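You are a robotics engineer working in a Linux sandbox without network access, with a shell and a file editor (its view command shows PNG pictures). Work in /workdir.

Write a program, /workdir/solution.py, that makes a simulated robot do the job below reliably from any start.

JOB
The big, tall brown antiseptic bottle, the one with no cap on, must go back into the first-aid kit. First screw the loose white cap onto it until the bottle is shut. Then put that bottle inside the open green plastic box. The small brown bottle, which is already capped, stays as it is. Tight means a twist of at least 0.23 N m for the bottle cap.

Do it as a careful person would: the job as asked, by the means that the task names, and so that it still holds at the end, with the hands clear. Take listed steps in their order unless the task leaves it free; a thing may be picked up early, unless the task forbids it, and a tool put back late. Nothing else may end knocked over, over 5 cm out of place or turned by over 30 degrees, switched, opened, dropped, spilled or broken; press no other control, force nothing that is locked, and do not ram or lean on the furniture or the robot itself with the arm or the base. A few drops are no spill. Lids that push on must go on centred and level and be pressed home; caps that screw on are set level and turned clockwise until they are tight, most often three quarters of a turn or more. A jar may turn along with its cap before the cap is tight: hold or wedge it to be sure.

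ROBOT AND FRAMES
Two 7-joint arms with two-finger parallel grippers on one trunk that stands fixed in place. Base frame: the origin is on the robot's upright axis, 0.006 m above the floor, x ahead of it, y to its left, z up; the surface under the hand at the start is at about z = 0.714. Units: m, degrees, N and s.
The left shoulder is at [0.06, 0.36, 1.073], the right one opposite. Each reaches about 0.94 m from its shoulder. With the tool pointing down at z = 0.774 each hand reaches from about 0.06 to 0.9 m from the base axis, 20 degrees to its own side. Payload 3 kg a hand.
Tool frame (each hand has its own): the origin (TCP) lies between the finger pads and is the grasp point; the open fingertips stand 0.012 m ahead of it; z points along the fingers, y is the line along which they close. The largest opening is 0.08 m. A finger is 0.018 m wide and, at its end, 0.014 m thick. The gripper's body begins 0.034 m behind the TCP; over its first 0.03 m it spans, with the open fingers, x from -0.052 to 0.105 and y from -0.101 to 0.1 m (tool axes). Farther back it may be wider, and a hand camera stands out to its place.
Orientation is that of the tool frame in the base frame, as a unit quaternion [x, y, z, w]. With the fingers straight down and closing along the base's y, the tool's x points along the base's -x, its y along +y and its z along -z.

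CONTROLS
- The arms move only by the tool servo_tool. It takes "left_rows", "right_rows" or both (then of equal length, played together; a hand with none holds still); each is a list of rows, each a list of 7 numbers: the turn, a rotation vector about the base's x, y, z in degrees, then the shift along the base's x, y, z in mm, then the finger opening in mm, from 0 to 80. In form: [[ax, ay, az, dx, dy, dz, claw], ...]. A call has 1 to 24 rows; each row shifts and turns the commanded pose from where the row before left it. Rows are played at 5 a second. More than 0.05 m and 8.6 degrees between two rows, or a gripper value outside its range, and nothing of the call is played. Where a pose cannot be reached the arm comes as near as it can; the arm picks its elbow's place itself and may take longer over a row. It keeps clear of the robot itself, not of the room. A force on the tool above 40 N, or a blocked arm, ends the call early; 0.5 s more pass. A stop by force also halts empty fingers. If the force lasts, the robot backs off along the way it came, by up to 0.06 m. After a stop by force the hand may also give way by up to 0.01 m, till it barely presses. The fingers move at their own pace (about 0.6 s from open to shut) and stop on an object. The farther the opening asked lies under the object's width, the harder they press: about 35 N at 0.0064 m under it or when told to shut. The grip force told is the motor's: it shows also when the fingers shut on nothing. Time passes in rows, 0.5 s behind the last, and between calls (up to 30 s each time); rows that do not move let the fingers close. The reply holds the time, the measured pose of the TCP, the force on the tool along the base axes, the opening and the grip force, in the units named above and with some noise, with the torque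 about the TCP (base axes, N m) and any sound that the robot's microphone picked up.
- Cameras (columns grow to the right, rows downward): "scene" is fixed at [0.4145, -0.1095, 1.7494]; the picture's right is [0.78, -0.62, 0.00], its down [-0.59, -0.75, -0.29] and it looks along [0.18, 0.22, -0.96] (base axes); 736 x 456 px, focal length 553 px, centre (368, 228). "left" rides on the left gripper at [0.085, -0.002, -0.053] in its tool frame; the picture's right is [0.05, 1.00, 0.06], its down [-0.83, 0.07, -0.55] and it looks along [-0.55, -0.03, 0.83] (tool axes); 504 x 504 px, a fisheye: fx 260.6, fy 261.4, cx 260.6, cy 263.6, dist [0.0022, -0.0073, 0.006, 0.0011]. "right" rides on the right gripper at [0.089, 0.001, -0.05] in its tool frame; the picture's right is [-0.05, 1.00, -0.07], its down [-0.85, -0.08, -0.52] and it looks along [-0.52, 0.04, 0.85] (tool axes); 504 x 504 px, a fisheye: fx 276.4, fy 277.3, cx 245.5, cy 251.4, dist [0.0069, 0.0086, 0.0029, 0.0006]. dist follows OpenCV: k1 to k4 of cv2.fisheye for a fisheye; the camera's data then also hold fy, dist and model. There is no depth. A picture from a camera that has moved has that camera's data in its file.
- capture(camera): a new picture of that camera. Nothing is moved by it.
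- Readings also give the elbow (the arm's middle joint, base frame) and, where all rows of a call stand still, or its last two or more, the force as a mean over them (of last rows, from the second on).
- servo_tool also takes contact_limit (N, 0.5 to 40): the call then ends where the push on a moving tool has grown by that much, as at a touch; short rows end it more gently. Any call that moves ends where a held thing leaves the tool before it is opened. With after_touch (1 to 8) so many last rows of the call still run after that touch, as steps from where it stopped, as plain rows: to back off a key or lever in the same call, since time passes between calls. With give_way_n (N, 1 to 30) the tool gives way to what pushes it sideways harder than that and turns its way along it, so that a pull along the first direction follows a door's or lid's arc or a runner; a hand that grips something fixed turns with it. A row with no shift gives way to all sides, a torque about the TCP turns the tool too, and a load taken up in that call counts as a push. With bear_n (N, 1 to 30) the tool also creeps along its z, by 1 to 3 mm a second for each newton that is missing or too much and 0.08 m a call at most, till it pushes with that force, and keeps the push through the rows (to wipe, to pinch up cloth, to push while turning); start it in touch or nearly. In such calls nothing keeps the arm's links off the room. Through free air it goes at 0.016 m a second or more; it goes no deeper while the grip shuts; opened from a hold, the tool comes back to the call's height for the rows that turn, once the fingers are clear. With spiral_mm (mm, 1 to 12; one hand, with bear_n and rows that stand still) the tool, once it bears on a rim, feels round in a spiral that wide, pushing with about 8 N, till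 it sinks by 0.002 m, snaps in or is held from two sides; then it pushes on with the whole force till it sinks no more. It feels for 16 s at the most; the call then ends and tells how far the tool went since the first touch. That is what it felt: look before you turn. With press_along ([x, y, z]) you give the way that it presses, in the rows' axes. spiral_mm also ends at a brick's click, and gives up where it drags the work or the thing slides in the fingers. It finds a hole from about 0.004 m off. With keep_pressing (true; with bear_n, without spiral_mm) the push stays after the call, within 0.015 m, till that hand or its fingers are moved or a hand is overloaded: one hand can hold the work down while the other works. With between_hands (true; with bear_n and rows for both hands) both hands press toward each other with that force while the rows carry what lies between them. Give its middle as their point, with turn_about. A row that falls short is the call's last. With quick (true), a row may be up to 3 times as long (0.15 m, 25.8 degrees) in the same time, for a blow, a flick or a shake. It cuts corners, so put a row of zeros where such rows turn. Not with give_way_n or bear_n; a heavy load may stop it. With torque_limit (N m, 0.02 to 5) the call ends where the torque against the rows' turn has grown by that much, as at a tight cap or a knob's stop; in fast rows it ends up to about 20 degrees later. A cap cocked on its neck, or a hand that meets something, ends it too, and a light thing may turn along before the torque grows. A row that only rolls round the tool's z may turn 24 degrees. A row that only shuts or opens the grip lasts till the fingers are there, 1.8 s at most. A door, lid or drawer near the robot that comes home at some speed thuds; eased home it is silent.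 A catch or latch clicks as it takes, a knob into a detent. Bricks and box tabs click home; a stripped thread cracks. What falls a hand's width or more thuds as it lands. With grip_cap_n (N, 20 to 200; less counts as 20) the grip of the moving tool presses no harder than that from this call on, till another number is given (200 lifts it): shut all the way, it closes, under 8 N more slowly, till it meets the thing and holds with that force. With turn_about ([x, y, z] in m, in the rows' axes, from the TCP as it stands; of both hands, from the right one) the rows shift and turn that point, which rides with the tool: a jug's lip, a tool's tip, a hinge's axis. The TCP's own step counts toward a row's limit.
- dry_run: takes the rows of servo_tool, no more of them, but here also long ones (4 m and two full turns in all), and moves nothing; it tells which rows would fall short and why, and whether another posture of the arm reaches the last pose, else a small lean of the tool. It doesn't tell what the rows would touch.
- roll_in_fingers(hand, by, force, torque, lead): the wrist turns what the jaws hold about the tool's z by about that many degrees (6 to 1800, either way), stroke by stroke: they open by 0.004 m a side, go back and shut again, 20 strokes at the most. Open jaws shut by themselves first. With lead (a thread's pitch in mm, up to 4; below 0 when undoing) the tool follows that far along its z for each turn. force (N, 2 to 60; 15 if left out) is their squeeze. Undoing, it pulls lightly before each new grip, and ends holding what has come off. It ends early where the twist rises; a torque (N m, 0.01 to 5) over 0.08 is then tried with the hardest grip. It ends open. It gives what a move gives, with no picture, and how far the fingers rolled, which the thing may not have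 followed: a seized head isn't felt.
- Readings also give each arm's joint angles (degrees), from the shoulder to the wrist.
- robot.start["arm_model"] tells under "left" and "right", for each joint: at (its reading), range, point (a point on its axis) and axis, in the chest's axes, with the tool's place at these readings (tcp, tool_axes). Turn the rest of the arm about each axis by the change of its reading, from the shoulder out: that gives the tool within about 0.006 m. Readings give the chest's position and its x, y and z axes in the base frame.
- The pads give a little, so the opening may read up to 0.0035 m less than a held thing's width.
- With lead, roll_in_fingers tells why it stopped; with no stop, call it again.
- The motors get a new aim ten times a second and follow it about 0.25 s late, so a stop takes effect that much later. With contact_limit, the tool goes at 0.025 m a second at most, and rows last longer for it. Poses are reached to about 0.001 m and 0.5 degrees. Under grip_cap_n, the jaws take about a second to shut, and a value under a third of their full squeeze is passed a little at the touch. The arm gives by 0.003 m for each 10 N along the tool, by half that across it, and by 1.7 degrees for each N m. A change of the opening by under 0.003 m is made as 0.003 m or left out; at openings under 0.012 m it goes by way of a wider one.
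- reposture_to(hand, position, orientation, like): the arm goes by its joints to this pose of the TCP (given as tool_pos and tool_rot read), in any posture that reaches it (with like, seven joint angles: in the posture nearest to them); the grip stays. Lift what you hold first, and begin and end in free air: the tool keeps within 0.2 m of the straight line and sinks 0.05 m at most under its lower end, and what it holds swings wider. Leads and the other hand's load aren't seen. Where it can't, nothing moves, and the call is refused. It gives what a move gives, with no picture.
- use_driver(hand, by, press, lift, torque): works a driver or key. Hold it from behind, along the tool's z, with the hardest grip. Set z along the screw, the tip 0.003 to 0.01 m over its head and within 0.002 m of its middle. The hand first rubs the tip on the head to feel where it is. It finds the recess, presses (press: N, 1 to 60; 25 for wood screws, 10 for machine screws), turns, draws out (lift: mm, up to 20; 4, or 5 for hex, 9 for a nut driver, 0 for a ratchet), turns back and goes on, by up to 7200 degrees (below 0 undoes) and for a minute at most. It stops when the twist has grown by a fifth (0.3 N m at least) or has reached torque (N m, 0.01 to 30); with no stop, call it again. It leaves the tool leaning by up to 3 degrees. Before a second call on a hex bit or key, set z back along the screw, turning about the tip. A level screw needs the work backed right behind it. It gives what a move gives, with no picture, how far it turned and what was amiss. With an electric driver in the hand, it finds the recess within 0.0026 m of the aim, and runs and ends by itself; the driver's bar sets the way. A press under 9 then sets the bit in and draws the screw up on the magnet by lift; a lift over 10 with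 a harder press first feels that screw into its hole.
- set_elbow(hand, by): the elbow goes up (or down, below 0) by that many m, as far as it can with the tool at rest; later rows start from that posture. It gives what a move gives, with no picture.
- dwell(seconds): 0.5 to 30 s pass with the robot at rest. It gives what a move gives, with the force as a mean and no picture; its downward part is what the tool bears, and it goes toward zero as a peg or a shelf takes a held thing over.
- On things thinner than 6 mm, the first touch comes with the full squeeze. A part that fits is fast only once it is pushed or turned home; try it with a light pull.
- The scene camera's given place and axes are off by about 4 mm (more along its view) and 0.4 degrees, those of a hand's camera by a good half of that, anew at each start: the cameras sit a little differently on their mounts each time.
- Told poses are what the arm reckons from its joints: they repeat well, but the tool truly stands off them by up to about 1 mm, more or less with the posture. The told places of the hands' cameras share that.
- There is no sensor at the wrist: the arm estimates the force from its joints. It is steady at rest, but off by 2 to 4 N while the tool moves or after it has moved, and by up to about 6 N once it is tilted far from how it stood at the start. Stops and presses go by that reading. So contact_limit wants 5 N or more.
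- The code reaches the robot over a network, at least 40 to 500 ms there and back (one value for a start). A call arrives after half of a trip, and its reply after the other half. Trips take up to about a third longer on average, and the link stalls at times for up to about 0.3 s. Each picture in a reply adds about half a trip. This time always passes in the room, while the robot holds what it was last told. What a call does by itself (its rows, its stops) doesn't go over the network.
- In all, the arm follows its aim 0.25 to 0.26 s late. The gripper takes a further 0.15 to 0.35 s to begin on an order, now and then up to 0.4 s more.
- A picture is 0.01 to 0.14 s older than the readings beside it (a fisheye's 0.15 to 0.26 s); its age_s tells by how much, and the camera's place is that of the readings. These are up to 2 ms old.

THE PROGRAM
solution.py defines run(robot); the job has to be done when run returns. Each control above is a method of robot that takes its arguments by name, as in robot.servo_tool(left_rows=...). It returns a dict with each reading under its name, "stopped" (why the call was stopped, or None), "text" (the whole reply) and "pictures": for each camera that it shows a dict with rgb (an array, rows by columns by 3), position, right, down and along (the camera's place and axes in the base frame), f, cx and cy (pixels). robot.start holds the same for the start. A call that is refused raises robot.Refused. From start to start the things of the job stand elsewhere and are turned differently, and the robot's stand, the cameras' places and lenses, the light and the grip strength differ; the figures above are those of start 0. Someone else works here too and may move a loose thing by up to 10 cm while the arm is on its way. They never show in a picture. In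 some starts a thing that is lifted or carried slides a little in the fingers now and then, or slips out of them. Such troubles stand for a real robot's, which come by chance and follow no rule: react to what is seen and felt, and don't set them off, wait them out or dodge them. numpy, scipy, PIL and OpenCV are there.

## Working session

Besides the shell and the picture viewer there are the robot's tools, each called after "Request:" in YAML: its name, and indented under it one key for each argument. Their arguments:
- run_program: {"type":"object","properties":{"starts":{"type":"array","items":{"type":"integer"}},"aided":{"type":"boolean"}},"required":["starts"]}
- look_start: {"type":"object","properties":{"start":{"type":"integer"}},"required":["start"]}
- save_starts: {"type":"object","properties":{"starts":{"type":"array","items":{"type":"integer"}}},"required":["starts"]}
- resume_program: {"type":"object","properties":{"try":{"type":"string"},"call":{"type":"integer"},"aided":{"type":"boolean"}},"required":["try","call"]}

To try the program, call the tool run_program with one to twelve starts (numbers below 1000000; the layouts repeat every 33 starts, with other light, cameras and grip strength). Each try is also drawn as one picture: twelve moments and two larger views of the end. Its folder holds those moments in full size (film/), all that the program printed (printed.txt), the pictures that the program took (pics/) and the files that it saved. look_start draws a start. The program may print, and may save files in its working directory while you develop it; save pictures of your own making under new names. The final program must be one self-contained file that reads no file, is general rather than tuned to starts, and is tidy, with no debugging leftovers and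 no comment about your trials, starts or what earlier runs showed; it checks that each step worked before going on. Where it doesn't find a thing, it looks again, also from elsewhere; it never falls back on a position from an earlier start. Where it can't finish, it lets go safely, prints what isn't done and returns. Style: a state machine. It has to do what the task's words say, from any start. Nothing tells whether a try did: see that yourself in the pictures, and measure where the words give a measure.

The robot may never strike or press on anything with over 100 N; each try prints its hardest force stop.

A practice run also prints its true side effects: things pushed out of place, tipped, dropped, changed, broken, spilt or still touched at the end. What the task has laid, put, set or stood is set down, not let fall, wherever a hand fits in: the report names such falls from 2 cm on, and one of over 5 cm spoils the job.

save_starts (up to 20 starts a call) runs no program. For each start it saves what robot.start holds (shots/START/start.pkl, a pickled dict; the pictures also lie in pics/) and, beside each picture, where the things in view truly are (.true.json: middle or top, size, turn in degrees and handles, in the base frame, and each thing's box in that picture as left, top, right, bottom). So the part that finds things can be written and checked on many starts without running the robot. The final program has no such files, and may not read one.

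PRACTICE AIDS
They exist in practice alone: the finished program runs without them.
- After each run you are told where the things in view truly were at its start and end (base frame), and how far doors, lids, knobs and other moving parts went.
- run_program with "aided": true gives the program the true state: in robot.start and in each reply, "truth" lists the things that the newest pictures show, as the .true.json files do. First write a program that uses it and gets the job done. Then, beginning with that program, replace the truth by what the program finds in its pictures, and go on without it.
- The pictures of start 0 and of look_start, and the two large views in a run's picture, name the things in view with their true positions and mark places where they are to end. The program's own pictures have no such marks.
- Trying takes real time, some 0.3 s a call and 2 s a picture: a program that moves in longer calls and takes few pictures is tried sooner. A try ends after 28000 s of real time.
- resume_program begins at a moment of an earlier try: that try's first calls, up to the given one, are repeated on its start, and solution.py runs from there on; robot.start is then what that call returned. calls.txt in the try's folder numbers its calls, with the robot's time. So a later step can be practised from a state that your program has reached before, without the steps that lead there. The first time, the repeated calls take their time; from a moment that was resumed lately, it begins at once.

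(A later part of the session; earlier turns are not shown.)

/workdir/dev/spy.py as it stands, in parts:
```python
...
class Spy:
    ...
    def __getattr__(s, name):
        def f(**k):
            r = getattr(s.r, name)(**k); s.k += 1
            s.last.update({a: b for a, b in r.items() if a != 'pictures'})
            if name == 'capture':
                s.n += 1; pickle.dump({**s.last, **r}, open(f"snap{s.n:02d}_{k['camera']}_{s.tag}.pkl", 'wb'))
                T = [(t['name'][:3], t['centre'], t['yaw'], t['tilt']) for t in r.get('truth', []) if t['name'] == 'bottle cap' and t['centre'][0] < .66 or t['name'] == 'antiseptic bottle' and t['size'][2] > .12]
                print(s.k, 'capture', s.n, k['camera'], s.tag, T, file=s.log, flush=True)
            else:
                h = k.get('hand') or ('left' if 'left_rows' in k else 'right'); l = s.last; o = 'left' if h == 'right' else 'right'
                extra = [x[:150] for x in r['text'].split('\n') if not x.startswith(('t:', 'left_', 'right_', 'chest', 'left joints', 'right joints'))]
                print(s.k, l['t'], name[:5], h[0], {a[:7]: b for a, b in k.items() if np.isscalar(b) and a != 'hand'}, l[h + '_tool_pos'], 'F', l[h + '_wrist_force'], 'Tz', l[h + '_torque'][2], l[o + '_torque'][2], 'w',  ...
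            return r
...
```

```bash
cd /workdir; sed -n '58,130p' runs/012_start116/log.txt | cut -c1-260; ls runs/012_start116
```

```text
58 capture 21 left capheld [('ant', [0.45, -0.08, 0.793], 93.0, 0), ('bot', [0.598, 0.158, 0.908], -104.0, 0)]
59 72.7 servo l {} [0.4493, -0.0798, 0.914] F [0.3, -0.3, -1.3] Tz 0.0 0.31 w 0.0226 24.0 q [14, 22, 35, 118, -18, 44, -29] 
60 73.7 servo l {} [0.4499, -0.0801, 0.8838] F [0.3, -0.2, 1.6] Tz -0.05 0.31 w 0.0226 23.6 q [15, 25, 33, 118, -21, 41, -27] 
61 capture 22 left capheld [('ant', [0.45, -0.08, 0.793], 93.0, 0), ('bot', [0.45, -0.08, 0.878], -104.0, 0)]
62 92.3 servo l {'bear_n': 10, 'spiral_': 3} [0.4489, -0.0791, 0.8623] F [2.4, -3.0, 6.7] Tz 0.03 0.51 w 0.0226 23.5 q [17, 27, 31, 119, -22, 38, -26] ['the left tool went since the first touch: [-0.0011, 0.0012, 0.0]']
63 capture 23 left seated [('ant', [0.449, -0.08, 0.793], 93.0, 0), ('bot', [0.449, -0.079, 0.856], -105.0, 0)]
64 94.2 servo l {'grip_ca': 200} [0.4492, -0.0792, 0.8624] F [-0.1, -0.6, -1.3] Tz -0.01 0.48 w 0.0325 0.1 q [17, 27, 31, 119, -22, 38, -26] 
65 95.8 servo l {} [0.4472, -0.0776, 0.8579] F [-1.1, -1.5, -0.6] Tz 0.03 0.47 w 0.0325 0.0 q [23, 26, 25, 119, -18, 37, 2] 
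66 97.0 servo l {'grip_ca': 25} [0.4474, -0.0773, 0.858] F [0.5, -1.2, 0.0] Tz 0.06 0.53 w 0.0229 23.7 q [23, 26, 25, 119, -18, 37, 2] 
67 100.0 servo l {} [0.4492, -0.0767, 0.8574] F [2.9, -2.3, -0.6] Tz 0.12 0.38 w 0.0229 23.7 q [13, 29, 35, 118, -27, 39, -51] 
68 102.1 servo l {'grip_ca': 200} [0.4515, -0.077, 0.8575] F [1.9, -1.4, -0.8] Tz -0.02 0.75 w 0.0307 0.0 q [13, 29, 35, 118, -27, 39, -51] 
69 103.0 servo l {'grip_ca': 200} [0.4515, -0.077, 0.8575] F [1.9, -1.4, -0.9] Tz -0.02 0.76 w 0.031 0.1 q [13, 29, 35, 118, -27, 39, -51] 
70 105.2 servo l {} [0.4486, -0.0766, 0.8581] F [1.4, 2.1, 0.3] Tz 0.11 0.47 w 0.031 0.1 q [23, 26, 24, 119, -17, 37, 2] 
71 106.5 servo l {'grip_ca': 25} [0.447, -0.0773, 0.858] F [-0.6, 0.9, -0.5] Tz 0.0 0.53 w 0.0229 24.0 q [23, 26, 24, 119, -17, 37, 2] 
72 109.5 servo l {} [0.4491, -0.0764, 0.8572] F [3.4, -1.8, 0.4] Tz -0.05 0.27 w 0.0229 24.2 q [13, 29, 34, 118, -26, 39, -51] 
73 110.8 servo l {'grip_ca': 200} [0.4498, -0.0771, 0.8574] F [7.0, -1.9, -1.8] Tz -0.02 0.58 w 0.0304 0.1 q [13, 29, 34, 118, -26, 39, -51] 
74 111.6 servo l {'grip_ca': 200} [0.4498, -0.0771, 0.8574] F [7.1, -1.9, -2.0] Tz -0.02 0.58 w 0.0304 0.1 q [13, 29, 34, 118, -26, 39, -51] 
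75 113.8 servo l {} [0.4485, -0.0764, 0.858] F [2.0, 1.6, 1.5] Tz 0.06 0.57 w 0.031 0.1 q [24, 26, 24, 119, -17, 37, 2] 
76 115.3 servo l {'grip_ca': 25} [0.4468, -0.0774, 0.8583] F [0.1, 1.8, 1.8] Tz 0.01 0.47 w 0.0229 23.9 q [24, 26, 24, 119, -17, 37, 2] 
77 118.3 servo l {} [0.4486, -0.0765, 0.8575] F [4.7, -0.3, 2.6] Tz 0.02 0.38 w 0.0226 23.7 q [14, 29, 34, 119, -26, 39, -51] 
78 120.4 servo l {'grip_ca': 200} [0.4509, -0.0768, 0.8574] F [5.7, -1.5, -0.1] Tz 0.13 0.25 w 0.0307 0.1 q [14, 29, 34, 118, -26, 39, -51] 
79 121.3 servo l {'grip_ca': 200} [0.4509, -0.0768, 0.8574] F [5.7, -1.6, -0.2] Tz 0.13 0.24 w 0.0307 0.0 q [14, 29, 34, 118, -26, 39, -51] 
80 123.5 servo l {} [0.4487, -0.0765, 0.8578] F [2.7, 1.7, 1.9] Tz 0.06 0.54 w 0.031 0.1 q [24, 26, 23, 119, -17, 36, 2] 
81 124.7 servo l {'grip_ca': 25} [0.4471, -0.0774, 0.8582] F [-1.1, 0.0, 5.6] Tz 0.0 0.28 w 0.0229 24.6 q [24, 26, 23, 119, -17, 36, 2] 
82 127.8 servo l {} [0.4485, -0.0765, 0.8575] F [3.8, 1.0, 1.9] Tz -0.01 0.49 w 0.0226 24.1 q [14, 29, 33, 119, -26, 39, -51] 
83 129.8 servo l {'grip_ca': 200} [0.4508, -0.0767, 0.8574] F [3.6, -3.5, 0.5] Tz 0.01 0.3 w 0.0307 0.0 q [14, 29, 33, 118, -26, 39, -51] 
84 130.7 servo l {'grip_ca': 200} [0.4508, -0.0767, 0.8574] F [3.5, -3.6, 0.5] Tz 0.01 0.29 w 0.0307 0.1 q [14, 29, 33, 118, -26, 39, -51] 
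85 132.9 servo l {} [0.4484, -0.0764, 0.8578] F [2.3, 1.8, 5.5] Tz 0.09 0.54 w 0.031 0.0 q [25, 26, 23, 119, -16, 37, 1] 
86 134.2 servo l {'grip_ca': 25} [0.4471, -0.0775, 0.8582] F [-0.9, -0.5, 5.1] Tz -0.16 0.25 w 0.0226 23.8 q [25, 26, 23, 119, -16, 36, 1] 
87 137.2 servo l {} [0.449, -0.0767, 0.8574] F [1.3, 1.4, 5.8] Tz 0.14 0.25 w 0.0226 23.6 q [15, 29, 33, 118, -25, 39, -52] 
88 139.3 servo l {'grip_ca': 200} [0.451, -0.0766, 0.8575] F [3.1, -2.3, -1.2] Tz 0.02 0.48 w 0.0307 0.1 q [15, 29, 33, 118, -26, 39, -52] 
89 140.1 servo l {'grip_ca': 200} [0.451, -0.0766, 0.8575] F [3.1, -2.3, -1.2] Tz 0.02 0.48 w 0.0307 0.0 q [15, 29, 33, 118, -26, 39, -52] 
90 142.4 servo l {} [0.4488, -0.0767, 0.858] F [1.5, 1.3, 4.0] Tz 0.03 0.52 w 0.031 0.2 q [25, 26, 22, 119, -16, 37, 1] 
91 143.6 servo l {'grip_ca': 25} [0.4473, -0.0779, 0.8579] F [-0.8, 0.1, 6.1] Tz 0.02 0.59 w 0.0226 24.2 q [25, 26, 22, 119, -16, 36, 1] 
92 146.7 servo l {} [0.4492, -0.0768, 0.8574] F [2.7, -0.3, 4.5] Tz 0.22 0.09 w 0.0226 24.0 q [15, 29, 33, 119, -25, 38, -52] 
93 148.1 servo l {'grip_ca': 200} [0.4511, -0.0769, 0.8576] F [4.5, -0.9, -1.4] Tz 0.15 0.3 w 0.0316 0.0 q [15, 29, 33, 118, -25, 39, -52] 
94 148.9 servo l {'grip_ca': 200} [0.4511, -0.0769, 0.8576] F [4.4, -0.7, -1.2] Tz 0.15 0.3 w 0.0316 0.0 q [15, 29, 33, 118, -25, 39, -52] 
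95 151.2 servo l {} [0.4486, -0.077, 0.858] F [1.5, 1.9, 4.9] Tz -0.15 0.33 w 0.0319 0.0 q [25, 26, 22, 119, -16, 37, 1] 
96 152.4 servo l {'grip_ca': 25} [0.4474, -0.0783, 0.8579] F [0.1, -0.3, 6.2] Tz 0.06 0.41 w 0.0226 24.2 q [25, 26, 22, 119, -16, 36, 1] 
97 155.4 servo l {} [0.4488, -0.077, 0.8575] F [2.6, 1.4, 3.7] Tz -0.07 0.57 w 0.0226 24.1 q [15, 28, 32, 118, -25, 39, -52] 
98 157.5 servo l {'grip_ca': 200} [0.4512, -0.0768, 0.8572] F [4.5, -1.5, -0.8] Tz 0.06 0.52 w 0.0307 0.0 q [15, 29, 32, 118, -25, 39, -52] 
99 158.3 servo l {'grip_ca': 200} [0.4511, -0.0768, 0.8572] F [4.5, -1.5, -0.7] Tz 0.05 0.52 w 0.0307 0.1 q [15, 29, 32, 118, -25, 39, -52] 
100 160.7 servo l {} [0.4488, -0.0767, 0.8577] F [2.1, 3.8, 5.9] Tz -0.16 0.39 w 0.031 0.0 q [25, 26, 22, 119, -15, 37, 1] 
101 161.9 servo l {'grip_ca': 25} [0.4471, -0.0779, 0.8579] F [-1.2, 0.7, 5.6] Tz 0.04 0.28 w 0.0226 23.6 q [26, 26, 22, 119, -15, 36, 1] 
102 165.1 servo l {} [0.4489, -0.0764, 0.8574] F [3.0, 0.5, 3.5] Tz 0.02 0.39 w 0.0226 24.4 q [15, 28, 32, 119, -25, 38, -52] 
103 167.2 servo l {'grip_ca': 200} [0.4513, -0.0767, 0.8575] F [5.3, -2.5, -1.1] Tz 0.02 0.55 w 0.0316 0.1 q [16, 28, 32, 118, -25, 39, -52] 
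104 168.0 servo l {'grip_ca': 200} [0.4513, -0.0767, 0.8575] F [5.4, -2.6, -1.1] Tz 0.01 0.56 w 0.0316 0.0 q [16, 28, 32, 118, -25, 39, -52] 
105 170.3 servo l {} [0.4491, -0.0764, 0.8582] F [1.4, 3.3, 6.0] Tz 0.05 0.42 w 0.0319 0.2 q [26, 26, 22, 119, -15, 37, 1] 
106 171.5 servo l {'grip_ca': 25} [0.4477, -0.0777, 0.8579] F [-2.7, 1.3, 5.4] Tz -0.05 0.56 w 0.0226 24.0 q [26, 26, 22, 119, -15, 36, 1] 
107 174.6 servo l {} [0.4489, -0.0768, 0.8575] F [3.4, 1.3, 5.8] Tz -0.11 0.52 w 0.0226 24.2 q [16, 28, 32, 119, -24, 38, -52] 
108 176.6 servo l {'grip_ca': 200} [0.4512, -0.0766, 0.8574] F [4.6, -2.4, -1.3] Tz -0.09 0.46 w 0.0316 0.0 q [16, 28, 32, 118, -25, 39, -52] 
109 178.8 servo l {'grip_ca': 200} [0.4549, -0.0768, 0.8572] F [10.2, -5.9, -4.9] Tz -0.05 0.54 w 0.0573 0.0 q [16, 29, 32, 118, -25, 38, -52] 
110 179.6 servo l {'grip_ca': 200} [0.4549, -0.0767, 0.8572] F [10.1, -5.8, -4.9] Tz -0.06 0.53 w 0.0573 0.1 q [16, 29, 32, 118, -25, 38, -52] 
111 180.5 servo l {'grip_ca': 200} [0.4549, -0.0767, 0.8572] F [10.2, -5.9, -4.9] Tz -0.05 0.53 w 0.0573 0.1 q [16, 29, 32, 118, -25, 38, -52] 
112 181.9 servo l {} [0.4508, -0.0733, 0.8753] F [13.2, -0.3, -23.6] Tz 0.1 0.48 w 0.057 0.1 q [20, 25, 28, 119, -19, 40, -28] 
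113 capture 24 left capped [('ant', [0.446, -0.076, 0.813], 96.0, 10), ('bot', [0.435, -0.077, 0.875], -137.0, 10)]
114 183.3 servo l {} [0.4508, -0.0727, 0.916] F [2.4, 1.3, 0.6] Tz -0.09 0.51 w 0.0592 0.1 q [18, 20, 30, 119, -17, 44, -29] ['stops so far: 1, the hardest at 41 N', 'stopped in row 3 (right hand): the force on the tool passed its limit at 41 N (the readings a
115 capture 25 left capped [('ant', [0.441, -0.074, 0.853], 95.0, 8), ('bot', [0.433, -0.076, 0.915], -137.0, 8)]
116 184.3 servo r {} [0.449, -0.0935, 0.8127] F [0.3, -2.5, -4.3] Tz 0.32 -0.06 w 0.0307 23.5 q [9, 23, 8, 140, 94, 54, -163] ['stops so far: 1, the hardest at 41 N']
117 186.0 servo r {'grip_ca': 200} [0.4495, -0.0933, 0.8133] F [3.2, 0.0, -0.3] Tz 0.38 0.12 w 0.08 0.0 q [9, 23, 8, 140, 94, 54, -162] ['stops so far: 1, the hardest at 41 N']
118 187.0 servo r {} [0.4534, -0.1619, 0.853] F [3.8, -0.2, -0.7] Tz 0.59 0.03 w 0.08 0.0 q [4, 15, 4, 145, 83, 60, -158] ['stops so far: 1, the hardest at 41 N']
119 capture 26 right capped [('ant', [0.433, -0.076, 0.851], 95.0, 2), ('bot', [0.431, -0.077, 0.913], -137.0, 2)]
120 188.7 servo r {} [0.4531, -0.1617, 0.9691] F [2.3, -0.4, 0.9] Tz 0.46 0.01 w 0.08 0.3 q [3, -4, 3, 149, 75, 64, -141] ['stops so far: 1, the hardest at 41 N']
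121 191.2 servo r {} [0.6186, -0.3791, 1.0084] F [-0.5, -2.6, -2.5] Tz 0.01 -0.07 w 0.08 0.1 q [-2, 5, 0, 120, 1, 53, -94] ['stops so far: 1, the hardest at 41 N']
122 194.9 servo l {} [0.7677, 0.1745, 0.927] F [-1.6, -1.1, -0.3] Tz 0.11 0.17 w 0.0598 0.0 q [-8, 36, 19, 103, -67, 4, -125] ['heard: thud', 'stops so far: 1, the hardest at 41 N']
123 capture 27 left box [('ant', [0.341, -0.034, 0.742], 58.0, 90)]
124 196.3 servo l {} [0.8267, 0.1592, 0.8667] F [-1.5, 0.0, -0.5] Tz -0.09 0.0 w 0.0598 0.1 q [-5, 52, 19, 86, -65, 7, -130] ['stops so far: 1, the hardest at 41 N']
125 capture 28 left box [('ant', [0.341, -0.034, 0.742], 58.0, 90)]
126 198.0 servo l {} [0.7681, 0.1749, 0.947] F [-0.8, -1.5, -0.8] Tz 0.11 -0.03 w 0.0598 0.1 q [-11, 34, 22, 104, -64, 6, -129] ['stops so far: 1, the hardest at 41 N']
127 201.3 servo l {} [0.3343, -0.0604, 0.9627] F [-0.7, -0.2, 0.6] Tz -0.05 0.07 w 0.0598 0.1 q [38, 21, 29, 109, -29, 89, -21] ['stops so far: 1, the hardest at 41 N']
128 capture 29 left final [('ant', [0.341, -0.034, 0.742], 58.0, 90), ('bot', [0.288, -0.001, 0.742], -122.0, 90)]
129 202.6 servo l {} [0.334, -0.0601, 0.8824] F [-0.6, -1.3, -0.2] Tz 0.14 0.18 w 0.0598 0.1 q [38, 29, 29, 110, -34, 82, -16] ['stops so far: 1, the hardest at 41 N']
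130 capture 30 left final [('ant', [0.341, -0.034, 0.742], 58.0, 90), ('bot', [0.288, -0.001, 0.742], -122.0, 90)]
calls.txt
film
film.png
log.txt
pics
printed.txt
snap01_scene_survey.pkl
snap02_left_survey.pkl
snap03_right_survey.pkl
snap04_left_bottle.pkl
snap05_left_bottle.pkl
snap06_left_ingrip.pkl
snap07_left_ingrip.pkl
snap08_left_bottle.pkl
snap09_left_calib.pkl
snap10_left_calib.pkl
snap11_left_calib.pkl
snap12_left_calib.pkl
snap13_right_prehold.pkl
snap14_right_hold.pkl
snap15_left_neck.pkl
snap16_left_neck.pkl
snap17_left_cap.pkl
snap18_left_cap.pkl
snap19_left_cap.pkl
snap20_left_capheld.pkl
snap21_left_capheld.pkl
snap22_left_capheld.pkl
snap23_left_seated.pkl
snap24_left_capped.pkl
snap25_left_capped.pkl
snap26_right_capped.pkl
snap27_left_box.pkl
snap28_left_box.pkl
snap29_left_final.pkl
snap30_left_final.pkl
snap31_left_carry.pkl
snap32_left_carry.pkl
snap33_left_carry.pkl
snap34_scene_lost.pkl
snap35_left_lost.pkl
snap36_right_lost.pkl
solution.py
```

```bash
cd /workdir; cat > dev/sn.py <<'E'
import pickle,sys,glob,numpy as np
from PIL import Image, ImageDraw
# usage: sn.py out cols scale snapfiles...
out,cols,scale=sys.argv[1],int(sys.argv[2]),float(sys.argv[3]);ims=[]
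for f in sys.argv[4:]:
    d=pickle.load(open(f,'rb'))
    for c,p in d['pictures'].items():
        im=Image.fromarray(np.asarray(p['rgb'],np.uint8));im=im.resize((int(im.width*scale),int(im.height*scale)),Image.LANCZOS)
        ImageDraw.Draw(im).text((3,3),f.replace('runs/','')[:-4],fill=(255,255,0));ims.append(im)
w=max(i.width for i in ims);h=max(i.height for i in ims);rows=(len(ims)+cols-1)//cols
M=Image.new('RGB',(w*cols,h*rows))
for k,i in enumerate(ims):M.paste(i,(k%cols*w,k//cols*h))
M.save(out)
E
python3 dev/sn.py /tmp/a.png 2 1.2 runs/012_start116/snap2[3456]*
```

```text
(no output)
```

View /tmp/a.png

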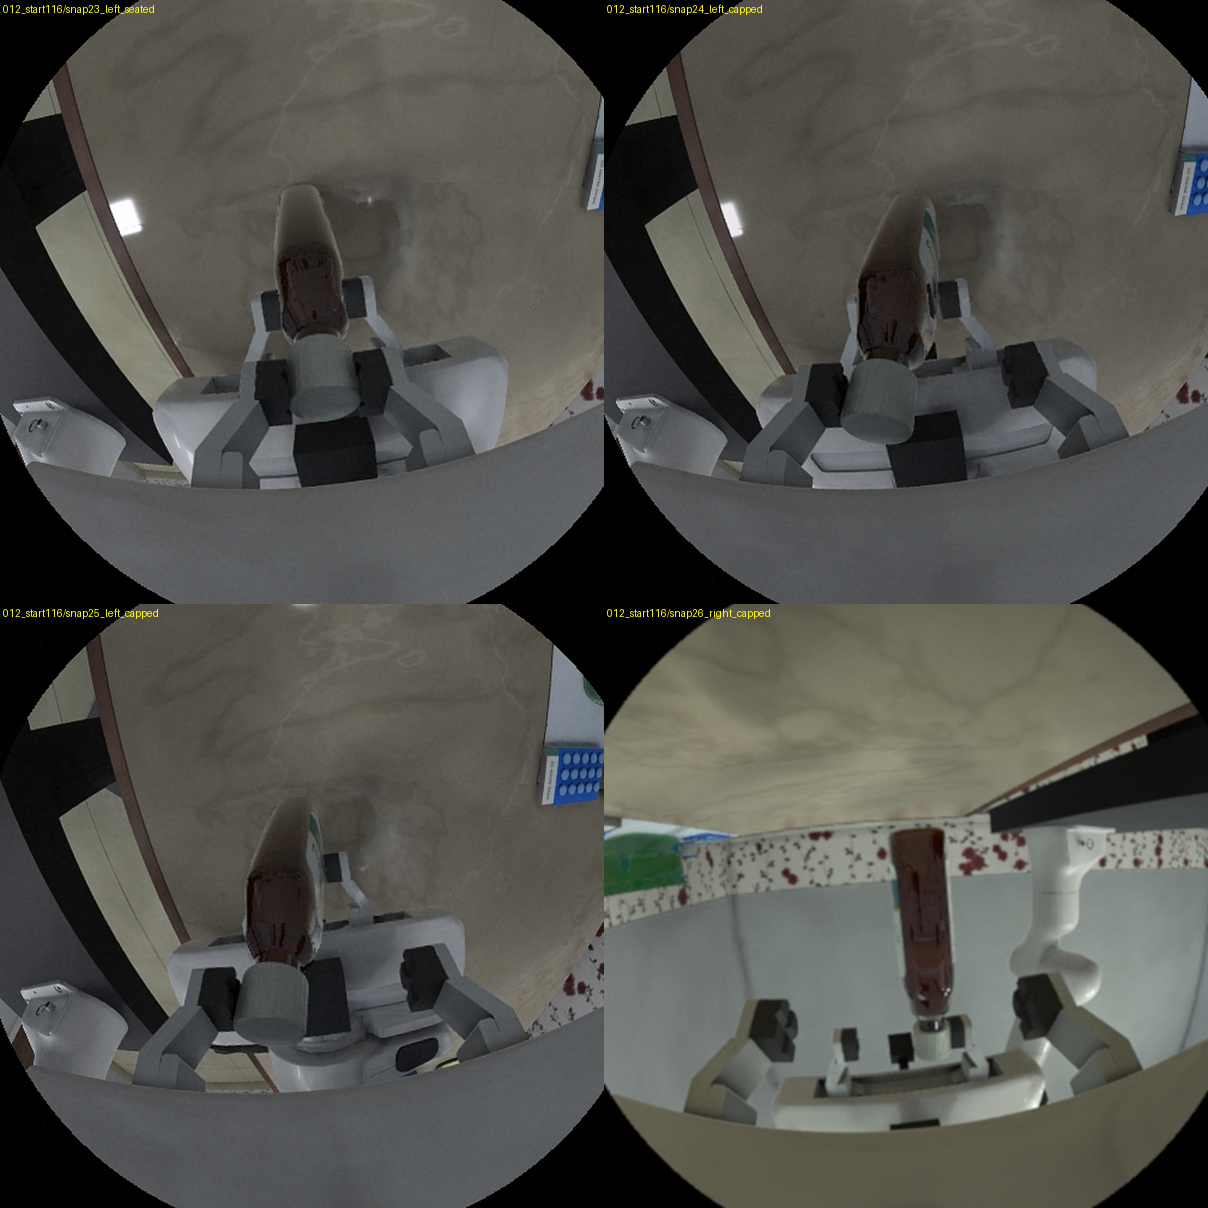

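```bash
cd /workdir; python3 - <<'E'
import pickle,numpy as np
from PIL import Image
def crop(f,c,box):
    d=pickle.load(open(f,'rb'));a=np.asarray(d['pictures'][c]['rgb'],float)
    a=(255*(a/255)**.55).astype(np.uint8)
    return Image.fromarray(a).crop(box).resize((600,600),Image.BICUBIC)
M=Image.new('RGB',(1200,1200))
M.paste(crop('runs/012_start116/snap24_left_capped.pkl','left',(150,280,270,400)),(0,0))
M.paste(crop('runs/012_start116/snap24_left_capped.pkl','left',(300,260,420,380)),(600,0))
M.paste(crop('runs/012_start116/snap26_right_capped.pkl','right',(90,300,210,420)),(0,600))
M.paste(crop('runs/012_start116/snap23_left_seated.pkl','left',(200,250,340,390)),(600,600))
M.save('/tmp/a.png')
E
for s in 100 114 129 151 159 205 317 423 555; do echo == $s; grep -A9 "spiral_" runs/012_start$s/log.txt | cut -c1-135; done | head -120
```

```text
== 100
64 97.4 servo l {'bear_n': 10, 'spiral_': 3} [0.4468, -0.0786, 0.8527] F [0.8, -0.7, 1.3] Tz -0.02 -0.19 w 0.0223 25.6 q [26, 26, 22, 1
65 capture 23 left seated [('ant', [0.448, -0.08, 0.783], -90.0, 1), ('bot', [0.447, -0.079, 0.846], -90.0, 1)]
66 99.1 servo l {'grip_ca': 200} [0.4467, -0.0785, 0.8527] F [0.6, 0.1, 1.3] Tz -0.02 -0.21 w 0.0324 0.0 q [26, 26, 22, 120, -17, 35, -
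67 100.9 servo l {} [0.4466, -0.0787, 0.8523] F [1.2, -0.2, 1.0] Tz -0.03 -0.19 w 0.0324 0.0 q [32, 25, 16, 120, -13, 34, 0] 
68 102.5 servo l {'grip_ca': 25} [0.4468, -0.0788, 0.8523] F [1.1, 0.0, 0.9] Tz -0.04 -0.22 w 0.0225 25.3 q [32, 25, 16, 120, -13, 34, 
69 106.4 servo l {} [0.4471, -0.0786, 0.8522] F [-0.7, 0.4, 1.2] Tz -0.1 -0.22 w 0.0225 24.8 q [20, 27, 27, 119, -21, 35, -55] 
70 108.6 servo l {'grip_ca': 200} [0.447, -0.0786, 0.8526] F [-0.6, 1.3, 1.7] Tz -0.06 -0.18 w 0.0324 0.0 q [20, 27, 27, 119, -21, 35, 
71 109.6 servo l {'grip_ca': 200} [0.447, -0.0786, 0.8526] F [-0.4, 1.2, 1.7] Tz -0.07 -0.18 w 0.0324 0.1 q [20, 27, 27, 119, -21, 35, 
72 112.1 servo l {} [0.4466, -0.079, 0.8524] F [-0.1, 1.2, 0.5] Tz -0.1 -0.16 w 0.0324 0.1 q [32, 25, 16, 120, -13, 35, 0] 
73 113.7 servo l {'grip_ca': 25} [0.4469, -0.0785, 0.8524] F [0.1, 1.0, 0.5] Tz -0.01 -0.18 w 0.0228 24.8 q [32, 25, 16, 120, -13, 35, 
== 114
62 96.1 servo l {'bear_n': 10, 'spiral_': 3} [0.4453, -0.1437, 0.8481] F [-0.7, 0.8, 1.5] Tz -0.05 -0.07 w 0.0224 23.0 q [28, 34, 25, 1
63 capture 23 left seated [('ant', [0.448, -0.145, 0.779], 90.0, 2), ('bot', [0.446, -0.144, 0.842], -147.0, 2)]
64 97.8 servo l {'grip_ca': 200} [0.4453, -0.1437, 0.8482] F [-0.3, 0.1, 0.1] Tz -0.04 -0.06 w 0.0324 0.1 q [28, 34, 25, 108, -23, 40, 
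65 99.6 servo l {} [0.445, -0.1439, 0.8479] F [-0.8, -0.1, -1.4] Tz -0.14 -0.09 w 0.0324 0.1 q [34, 33, 19, 108, -18, 40, 6] 
66 101.1 servo l {'grip_ca': 25} [0.4451, -0.1438, 0.8479] F [-0.6, -0.1, -1.5] Tz -0.13 -0.04 w 0.0228 22.8 q [34, 33, 19, 108, -18, 4
67 105.0 servo l {} [0.4457, -0.1436, 0.8474] F [0.6, 0.2, -1.7] Tz -0.02 -0.05 w 0.0228 23.0 q [23, 36, 30, 108, -27, 41, -48] 
68 107.2 servo l {'grip_ca': 200} [0.4456, -0.1439, 0.8483] F [1.3, -0.5, -1.5] Tz -0.08 0.05 w 0.0316 0.1 q [23, 36, 31, 108, -27, 41,
69 108.2 servo l {'grip_ca': 200} [0.4456, -0.1439, 0.8472] F [0.0, -2.5, -1.4] Tz -0.01 0.04 w 0.0316 0.1 q [23, 36, 30, 107, -27, 41,
70 110.7 servo l {} [0.4456, -0.1441, 0.8476] F [-0.1, 1.3, -1.5] Tz -0.11 0.04 w 0.0316 0.0 q [34, 33, 19, 108, -17, 40, 5] 
71 112.3 servo l {'grip_ca': 25} [0.4457, -0.144, 0.8475] F [0.0, 1.3, -1.5] Tz -0.1 0.02 w 0.0224 23.1 q [34, 33, 19, 108, -17, 40, 5]
== 129
63 109.3 servo l {'bear_n': 10, 'spiral_': 3} [0.4502, -0.0794, 0.8654] F [3.4, -1.0, 8.5] Tz 0.16 0.03 w 0.0226 20.5 q [4, 33, 45, 117
64 capture 23 left seated [('ant', [0.45, -0.08, 0.796], -90.0, 0), ('bot', [0.45, -0.079, 0.859], -103.0, 0)]
65 112.3 servo l {'grip_ca': 200} [0.4508, -0.0794, 0.8652] F [-0.8, 2.0, 1.0] Tz 0.03 -0.06 w 0.0316 0.1 q [4, 33, 45, 117, -35, 42, -
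66 114.2 servo l {} [0.4473, -0.0772, 0.8612] F [-0.8, 0.1, 1.4] Tz 0.22 -0.05 w 0.0316 0.0 q [9, 30, 39, 118, -29, 40, 10] 
67 116.3 servo l {'grip_ca': 25} [0.4484, -0.0768, 0.8613] F [1.2, 0.5, 1.0] Tz 0.16 0.12 w 0.0228 21.2 q [9, 30, 39, 118, -29, 40, 10]
68 119.6 servo l {} [0.451, -0.0759, 0.8608] F [6.9, 2.6, -0.4] Tz 0.22 0.1 w 0.0228 20.9 q [0, 35, 49, 117, -39, 44, -43] 
69 122.3 servo l {'grip_ca': 200} [0.4524, -0.0758, 0.8606] F [-1.4, 1.7, 0.2] Tz 0.15 0.01 w 0.0318 0.1 q [0, 36, 49, 117, -39, 44, -4
70 123.4 servo l {'grip_ca': 200} [0.4524, -0.0758, 0.8606] F [-1.4, 1.5, 0.4] Tz 0.16 0.01 w 0.0318 0.1 q [0, 36, 49, 117, -39, 44, -4
71 126.0 servo l {} [0.4482, -0.0771, 0.8606] F [-0.3, -0.3, 0.0] Tz 0.28 0.01 w 0.0318 0.0 q [10, 30, 38, 118, -28, 40, 9] 
72 128.3 servo l {'grip_ca': 25} [0.4485, -0.0771, 0.8611] F [0.5, 1.5, 0.2] Tz 0.17 0.02 w 0.0232 20.8 q [10, 30, 38, 118, -28, 40, 9]
== 151
62 84.5 servo l {'bear_n': 10, 'spiral_': 3} [0.4509, -0.0937, 0.8517] F [-2.8, -3.8, 2.8] Tz -0.02 0.33 w 0.0224 21.5 q [22, 30, 26, 1
63 capture 23 left seated [('ant', [0.45, -0.094, 0.781], -93.0, 1), ('bot', [0.451, -0.094, 0.844], -60.0, 1)]
64 86.2 servo l {'grip_ca': 200} [0.4509, -0.0937, 0.8517] F [-1.5, -2.8, 3.8] Tz -0.01 0.37 w 0.0325 0.0 q [22, 30, 26, 115, -20, 38, 
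65 88.0 servo l {} [0.4509, -0.0934, 0.8522] F [1.1, -1.0, 2.3] Tz 0.29 0.36 w 0.0325 0.1 q [28, 28, 21, 116, -15, 37, 1] 
66 89.6 servo l {'grip_ca': 25} [0.4507, -0.0935, 0.852] F [0.6, -0.8, 2.3] Tz 0.3 0.34 w 0.0223 23.9 q [28, 28, 21, 116, -15, 37, 1] 
67 92.7 servo l {} [0.4511, -0.094, 0.8514] F [-0.9, -0.5, 3.3] Tz 0.2 0.24 w 0.0223 24.1 q [18, 31, 31, 115, -24, 39, -52] 
68 94.1 servo l {'grip_ca': 200} [0.451, -0.0939, 0.8514] F [-1.1, -0.2, 2.2] Tz 0.2 0.18 w 0.0323 0.0 q [18, 31, 31, 115, -24, 39, -52
69 95.0 servo l {'grip_ca': 200} [0.451, -0.0939, 0.8514] F [-1.1, -0.2, 2.3] Tz 0.2 0.18 w 0.0323 0.1 q [18, 31, 31, 115, -24, 39, -52
70 97.3 servo l {} [0.4511, -0.0932, 0.8508] F [-0.2, -3.4, 1.8] Tz 0.12 0.14 w 0.0323 0.1 q [28, 28, 20, 116, -15, 37, 1] 
71 98.7 servo l {'grip_ca': 25} [0.4508, -0.0934, 0.8508] F [0.3, -3.1, 2.3] Tz 0.12 0.09 w 0.0226 24.4 q [28, 28, 20, 116, -15, 37, 1]
== 159
64 98.7 servo l {'bear_n': 10, 'spiral_': 3} [0.448, -0.094, 0.8504] F [3.1, -0.1, 5.7] Tz -0.04 -0.27 w 0.0227 25.0 q [16, 32, 34, 116
65 capture 23 left seated [('ant', [0.449, -0.094, 0.781], -89.0, 0), ('bot', [0.449, -0.095, 0.844], -102.0, 0)]
66 100.7 servo l {'grip_ca': 200} [0.4482, -0.0939, 0.8504] F [0.8, -0.3, 0.0] Tz -0.19 -0.3 w 0.0328 0.1 q [16, 32, 34, 116, -27, 39, 
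67 102.4 servo l {} [0.4462, -0.0933, 0.8472] F [-1.3, -0.6, 0.2] Tz -0.15 -0.3 w 0.0328 0.0 q [22, 30, 27, 116, -22, 38, 6] 
68 103.8 servo l {'grip_ca': 25} [0.4468, -0.0932, 0.8477] F [1.9, 1.0, 1.8] Tz -0.02 -0.24 w 0.023 24.9 q [22, 30, 27, 116, -22, 38, 6
69 106.9 servo l {} [0.4479, -0.093, 0.8471] F [4.0, 0.9, 1.0] Tz -0.12 -0.3 w 0.023 25.3 q [12, 34, 37, 115, -31, 41, -47] 
70 109.5 servo l {'grip_ca': 200} [0.4487, -0.0927, 0.8469] F [-1.0, -0.7, 0.7] Tz -0.11 -0.33 w 0.0319 0.0 q [12, 34, 37, 115, -31, 41
71 110.4 servo l {'grip_ca': 200} [0.4487, -0.0927, 0.8469] F [-0.9, -0.7, 0.8] Tz -0.11 -0.33 w 0.0319 0.1 q [12, 34, 37, 115, -31, 41
72 112.7 servo l {} [0.4461, -0.0937, 0.8473] F [-2.5, -0.6, -0.2] Tz -0.15 -0.32 w 0.0319 0.1 q [22, 30, 27, 116, -21, 38, 5] 
73 114.0 servo l {'grip_ca': 25} [0.4465, -0.0932, 0.8474] F [-0.5, 1.0, 0.5] Tz -0.18 -0.28 w 0.0232 25.2 q [22, 30, 27, 116, -21, 38,
== 205
64 101.0 servo l {'bear_n': 10, 'spiral_': 3} [0.4482, -0.0943, 0.8556] F [1.5, -3.1, 5.4] Tz -0.16 -0.2 w 0.0227 24.2 q [14, 32, 36, 1
65 capture 23 left seated [('ant', [0.448, -0.094, 0.786], -91.0, 0), ('bot', [0.448, -0.094, 0.849], -48.0, 0)]
66 103.3 servo l {'grip_ca': 200} [0.4488, -0.0945, 0.8557] F [-0.3, 0.2, -1.4] Tz -0.27 -0.39 w 0.0325 0.0 q [14, 32, 36, 115, -28, 40
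67 105.1 servo l {} [0.4476, -0.0917, 0.8518] F [-0.4, 1.2, -1.1] Tz -0.07 -0.38 w 0.0325 0.0 q [20, 30, 29, 116, -22, 39, 6] 
68 106.5 servo l {'grip_ca': 25} [0.4475, -0.0917, 0.8517] F [-0.7, 1.3, -1.0] Tz -0.07 -0.35 w 0.0229 23.6 q [20, 30, 29, 116, -22, 39
69 109.6 servo l {} [0.4489, -0.092, 0.8509] F [4.7, 0.6, -0.9] Tz 0.17 -0.08 w 0.0229 23.8 q [10, 34, 39, 115, -32, 41, -47] 
70 111.8 servo l {'grip_ca': 200} [0.4502, -0.0921, 0.8511] F [-1.0, 0.1, -2.6] Tz -0.02 -0.22 w 0.0319 0.0 q [10, 34, 39, 115, -32, 41
71 112.8 servo l {'grip_ca': 200} [0.4503, -0.0921, 0.8511] F [-1.0, 0.2, -2.7] Tz -0.02 -0.22 w 0.0319 0.1 q [10, 34, 39, 115, -32, 41
72 115.2 servo l {} [0.4475, -0.0925, 0.8509] F [0.1, 0.4, -1.9] Tz 0.11 -0.27 w 0.0319 0.2 q [21, 30, 28, 116, -22, 39, 6] 
73 116.6 servo l {'grip_ca': 25} [0.4475, -0.0923, 0.8509] F [-0.2, 0.3, -0.9] Tz 0.04 -0.3 w 0.0231 24.3 q [21, 30, 28, 116, -22, 39, 
== 317
64 76.9 servo l {'bear_n': 10, 'spiral_': 3} [0.4467, -0.0802, 0.8657] F [-0.3, 0.1, -0.2] Tz 0.02 0.06 w 0.0224 25.8 q [13, 28, 36, 11
65 capture 23 left seated [('ant', [0.448, -0.08, 0.795], 91.0, 1), ('bot', [0.447, -0.08, 0.858], -39.0, 1)]
66 78.0 servo l {'grip_ca': 200} [0.4466, -0.0802, 0.8657] F [-0.6, -0.4, -0.1] Tz -0.08 0.03 w 0.0324 0.1 q [13, 28, 36, 119, -27, 39,
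67 79.7 servo l {} [0.4466, -0.0804, 0.8661] F [0.0, -0.4, -0.2] Tz -0.11 0.04 w 0.0324 0.1 q [18, 27, 30, 119, -22, 39, 6] 
68 81.3 servo l {'grip_ca': 25} [0.4467, -0.0802, 0.8658] F [-1.3, -1.0, -0.4] Tz -0.08 0.03 w 0.0224 25.4 q [18, 27, 30, 119, -22, 39,
69 84.3 servo l {} [0.447, -0.0799, 0.8652] F [-0.2, -0.1, 0.4] Tz -0.04 0.0 w 0.0224 25.9 q [9, 30, 40, 118, -31, 40, -48] 
70 85.4 servo l {'grip_ca': 200} [0.4471, -0.0798, 0.8652] F [0.0, -1.5, 1.1] Tz 0.04 -0.04 w 0.0324 0.0 q [8, 30, 40, 118, -30, 40, -4
71 86.2 servo l {'grip_ca': 200} [0.447, -0.0798, 0.8652] F [-0.1, -1.3, 1.0] Tz 0.02 -0.04 w 0.0324 0.1 q [8, 30, 40, 118, -30, 40, -4
72 88.4 servo l {} [0.4465, -0.0806, 0.8652] F [-0.3, 1.2, 0.5] Tz -0.04 -0.09 w 0.0324 0.0 q [20, 26, 29, 118, -21, 39, 5] 
73 89.8 servo l {'grip_ca': 25} [0.4468, -0.0803, 0.865] F [-2.5, -1.2, 0.8] Tz -0.12 -0.08 w 0.0227 25.8 q [19, 26, 29, 118, -21, 39, 
== 423
63 77.3 servo l {'bear_n': 10, 'spiral_': 3} [0.4493, -0.0943, 0.851] F [0.6, -0.7, 0.3] Tz -0.13 0.23 w 0.0227 25.9 q [17, 31, 33, 115
64 capture 23 left seated [('ant', [0.449, -0.094, 0.781], -89.0, 0), ('bot', [0.449, -0.094, 0.844], -101.0, 0)]
65 78.9 servo l {'grip_ca': 200} [0.4492, -0.0943, 0.851] F [0.7, 0.0, 0.2] Tz -0.12 0.22 w 0.0325 0.0 q [17, 31, 33, 115, -26, 40, -22
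66 80.5 servo l {} [0.4495, -0.0943, 0.8509] F [0.9, -0.2, 0.0] Tz -0.09 0.22 w 0.0325 0.0 q [22, 30, 27, 115, -21, 38, 5] 
67 81.9 servo l {'grip_ca': 25} [0.4494, -0.0943, 0.8509] F [0.8, -0.6, -0.1] Tz -0.09 0.19 w 0.0227 26.0 q [22, 30, 27, 115, -21, 38, 
68 84.9 servo l {} [0.4492, -0.0945, 0.8503] F [0.4, 0.6, -0.6] Tz -0.03 0.21 w 0.0227 26.2 q [13, 33, 37, 115, -31, 41, -48] 
69 85.9 servo l {'grip_ca': 200} [0.4493, -0.0944, 0.8514] F [0.5, 0.6, -0.1] Tz -0.05 0.23 w 0.0325 0.0 q [13, 33, 37, 115, -31, 41, -
70 86.8 servo l {'grip_ca': 200} [0.4492, -0.0944, 0.8512] F [0.4, 0.7, -0.1] Tz -0.04 0.25 w 0.0325 0.0 q [13, 33, 37, 115, -31, 41, -
71 89.0 servo l {} [0.4495, -0.0946, 0.8503] F [0.5, 0.5, 0.6] Tz -0.09 0.21 w 0.0325 0.1 q [23, 30, 26, 115, -20, 38, 5] 
72 90.4 servo l {'grip_ca': 25} [0.4496, -0.0946, 0.8503] F [0.5, 0.4, 0.5] Tz -0.08 0.23 w 0.0225 21.8 q [23, 30, 26, 115, -20, 38, 5]
== 555
64 77.3 servo l {'bear_n': 10, 'spiral_': 3} [0.4484, -0.0949, 0.8508] F [0.4, -2.5, 1.8] Tz 0.05 0.06 w 0.0227 19.2 q [22, 30, 27, 116
65 capture 23 left seated [('ant', [0.45, -0.095, 0.781], -89.0, 1), ('bot', [0.449, -0.095, 0.844], -102.0, 1)]
66 78.5 servo l {'grip_ca': 200} [0.4483, -0.0949, 0.8507] F [-0.8, -1.0, 1.2] Tz 0.18 0.01 w 0.0328 0.0 q [22, 30, 27, 116, -22, 38, -
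67 80.0 servo l {} [0.4487, -0.0946, 0.8503] F [-1.3, -0.2, 1.6] Tz -0.02 0.03 w 0.0328 0.0 q [28, 28, 21, 116, -17, 37, 3] 
68 81.2 servo l {'grip_ca': 25} [0.4484, -0.0948, 0.8504] F [-1.0, 0.4, 2.1] Tz 0.03 0.0 w 0.0227 22.8 q [28, 28, 21, 116, -17, 37, 3] 
69 85.0 servo l {} [0.4484, -0.0947, 0.8502] F [1.4, -1.1, 0.5] Tz -0.07 0.07 w 0.0227 23.1 q [17, 31, 32, 116, -26, 39, -50] 
70 86.9 servo l {'grip_ca': 200} [0.4486, -0.0949, 0.8506] F [1.3, -1.2, 1.4] Tz 0.11 0.08 w 0.0328 0.1 q [17, 31, 32, 116, -26, 39, -5
71 87.7 servo l {'grip_ca': 200} [0.4487, -0.0949, 0.8507] F [1.4, -1.2, 1.2] Tz 0.1 0.08 w 0.0328 0.0 q [17, 31, 32, 116, -26, 39, -51
72 89.9 servo l {} [0.4485, -0.0946, 0.8497] F [1.5, -1.5, 3.3] Tz -0.01 0.06 w 0.0328 0.0 q [28, 28, 21, 116, -17, 36, 3] 
73 91.2 servo l {'grip_ca': 25} [0.4486, -0.0947, 0.85] F [1.1, -1.8, 2.1] Tz 0.1 0.08 w 0.0223 22.9 q [28, 28, 21, 116, -17, 37, 2] 
```

View /tmp/a.png

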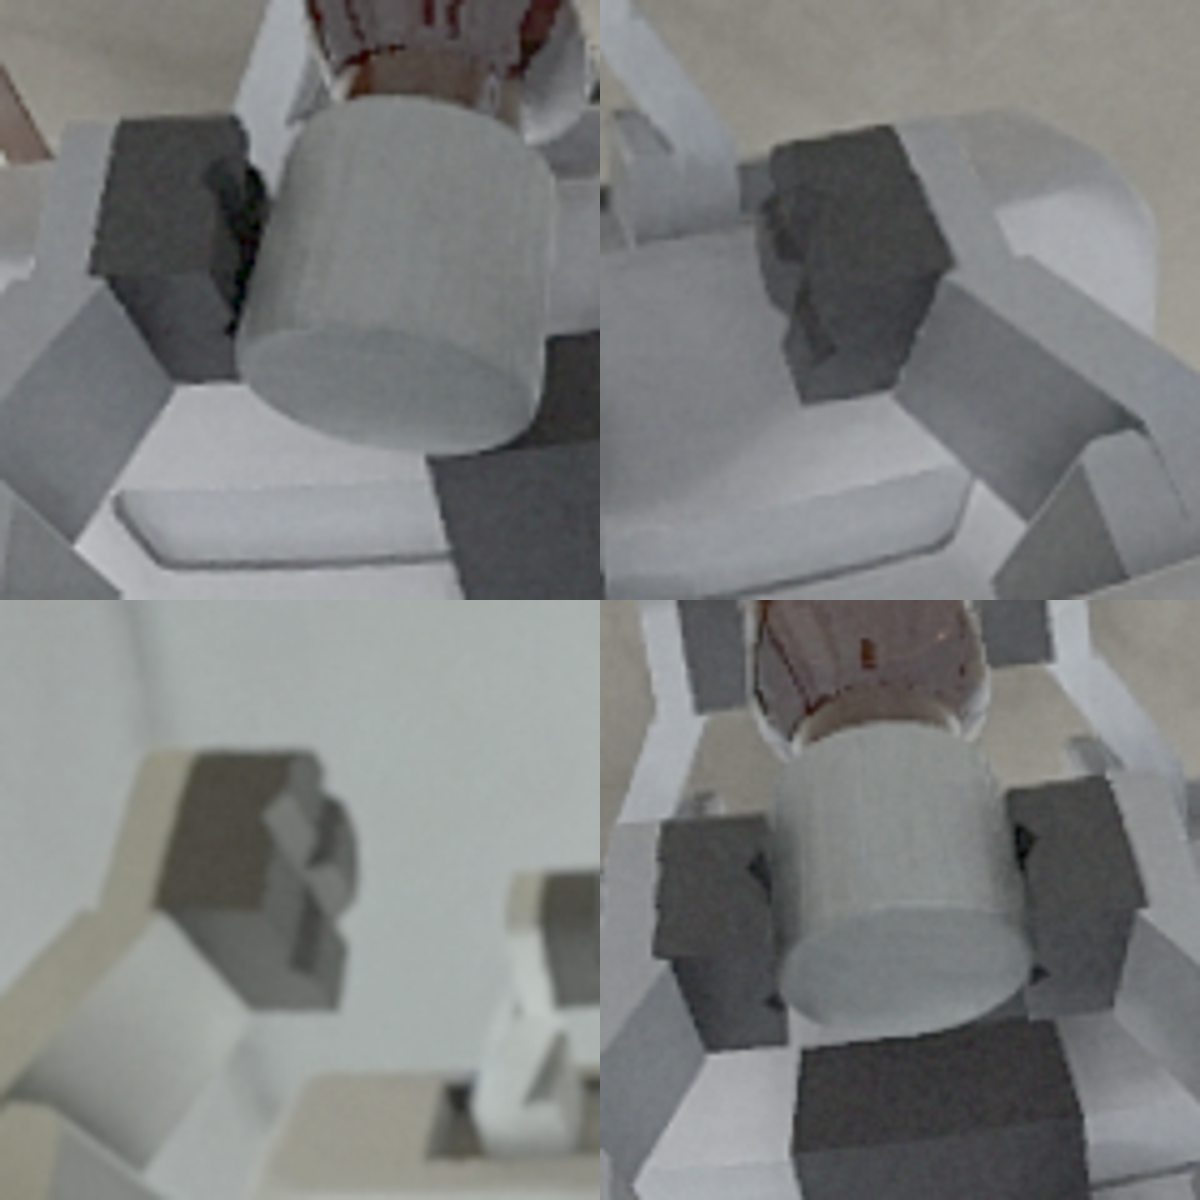

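```bash
cd /workdir; python3 dev/sn.py /tmp/a.png 4 0.8 runs/012_start100/snap0[2-9]* runs/012_start100/snap1[0-7]*; ls runs/012_start100 | tr '\n' ' '; python3 - <<'E'
import pickle
d=pickle.load(open('/workdir/runs/012_start100/snap15_left_neck.pkl','rb'))
print({k:v for k,v in d['pictures']['left'].items() if k!='rgb'})
for t in d['truth']: print(t)
E
nproc
```

```text
calls.txt film film.png log.txt pics printed.txt snap01_scene_survey.pkl snap02_left_survey.pkl snap03_right_survey.pkl snap04_left_bottle.pkl snap05_left_bottle.pkl snap06_left_ingrip.pkl snap07_left_ingrip.pkl snap08_left_bottle.pkl snap09_left_calib.pkl snap10_left_calib.pkl snap11_left_calib.pkl snap12_left_calib.pkl snap13_right_prehold.pkl snap14_right_hold.pkl snap15_left_neck.pkl snap16_left_neck.pkl snap17_left_cap.pkl snap18_left_cap.pkl snap19_left_cap.pkl snap20_left_capheld.pkl snap21_left_capheld.pkl snap22_left_capheld.pkl snap23_left_seated.pkl snap24_left_capped.pkl snap25_left_capped.pkl snap26_right_capped.pkl snap27_left_box.pkl snap28_left_box.pkl snap29_left_final.pkl snap30_left_final.pkl snap31_left_carry.pkl snap32_left_carry.pkl snap33_left_carry.pkl snap34_left_carry.pkl snap35_left_placed.pkl snap36_scene_end.pkl solution.py {'position': array([0.451 , 0.0058, 0.9707]), 'right': array([0.9989, 0.0416, 0.0231]), 'down': array([ 0.0218, -0.8321,  0.5542]), 'along': array([ 0.0422, -0.553 , -0.8321]), 'f': 270.6, 'cx': 256.2, 'cy': 244.4, 'fy': 271.4, 'dist': array([-0.0005, -0.0051,  0.0085,  0.0018]), 'model': 'fisheye', 'age_s': 0.256}
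{'name': 'antiseptic bottle', 'centre': [0.45, -0.08, 0.783], 'size': [0.053, 0.031, 0.132], 'yaw': -90.0, 'tilt': 0, 'foot_top_z': [0.717, 0.849]}
{'name': 'first-aid box', 'centre': [0.84, 0.183, 0.754], 'size': [0.145, 0.237, 0.074], 'yaw': -83.0, 'tilt': 0, 'foot_top_z': [0.717, 0.791]}
{'name': 'bottle cap', 'centre': [0.555, 0.194, 0.727], 'size': [0.023, 0.023, 0.021], 'yaw': -91.0, 'tilt': 0, 'foot_top_z': [0.717, 0.738]}
{'name': 'plaster pack', 'centre': [0.764, 0.0, 0.722], 'size': [0.062, 0.104, 0.011], 'yaw': -75.0, 'tilt': 0, 'foot_top_z': [0.717, 0.727]}
{'name': 'tablet strip', 'centre': [0.774, 0.002, 0.73], 'size': [0.064, 0.087, 0.005], 'yaw': -74.0, 'tilt': 0, 'foot_top_z': [0.727, 0.733]}
{'name': 'antiseptic bottle', 'centre': [0.759, 0.174, 0.732], 'size': [0.042, 0.025, 0.1], 'yaw': 7.0, 'tilt': 90, 'foot_top_z': [0.719, 0.745]}
{'name': 'tube cap', 'centre': [0.841, 0.012, 0.727], 'size': [0.012, 0.012, 0.011], 'yaw': 13.0, 'tilt': 83, 'foot_top_z': [0.72, 0.734]}
{'name': 'ointment tube', 'centre': [0.833, 0.048, 0.722], 'size': [0.023, 0.016, 0.078], 'yaw': 13.0, 'tilt': 83, 'foot_top_z': [0.709, 0.735]}
{'name': 'medicine spoon', 'centre': [0.816, 0.128, 0.723], 'size': [0.017, 0.111, 0.007], 'yaw': -81.0, 'tilt': 0, 'foot_top_z': [0.719, 0.727]}
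{'name': 'bottle cap', 'centre': [0.753, 0.216, 0.732], 'size': [0.023, 0.023, 0.021], 'yaw': 7.0, 'tilt': 90, 'foot_top_z': [0.72, 0.744]}
2
```

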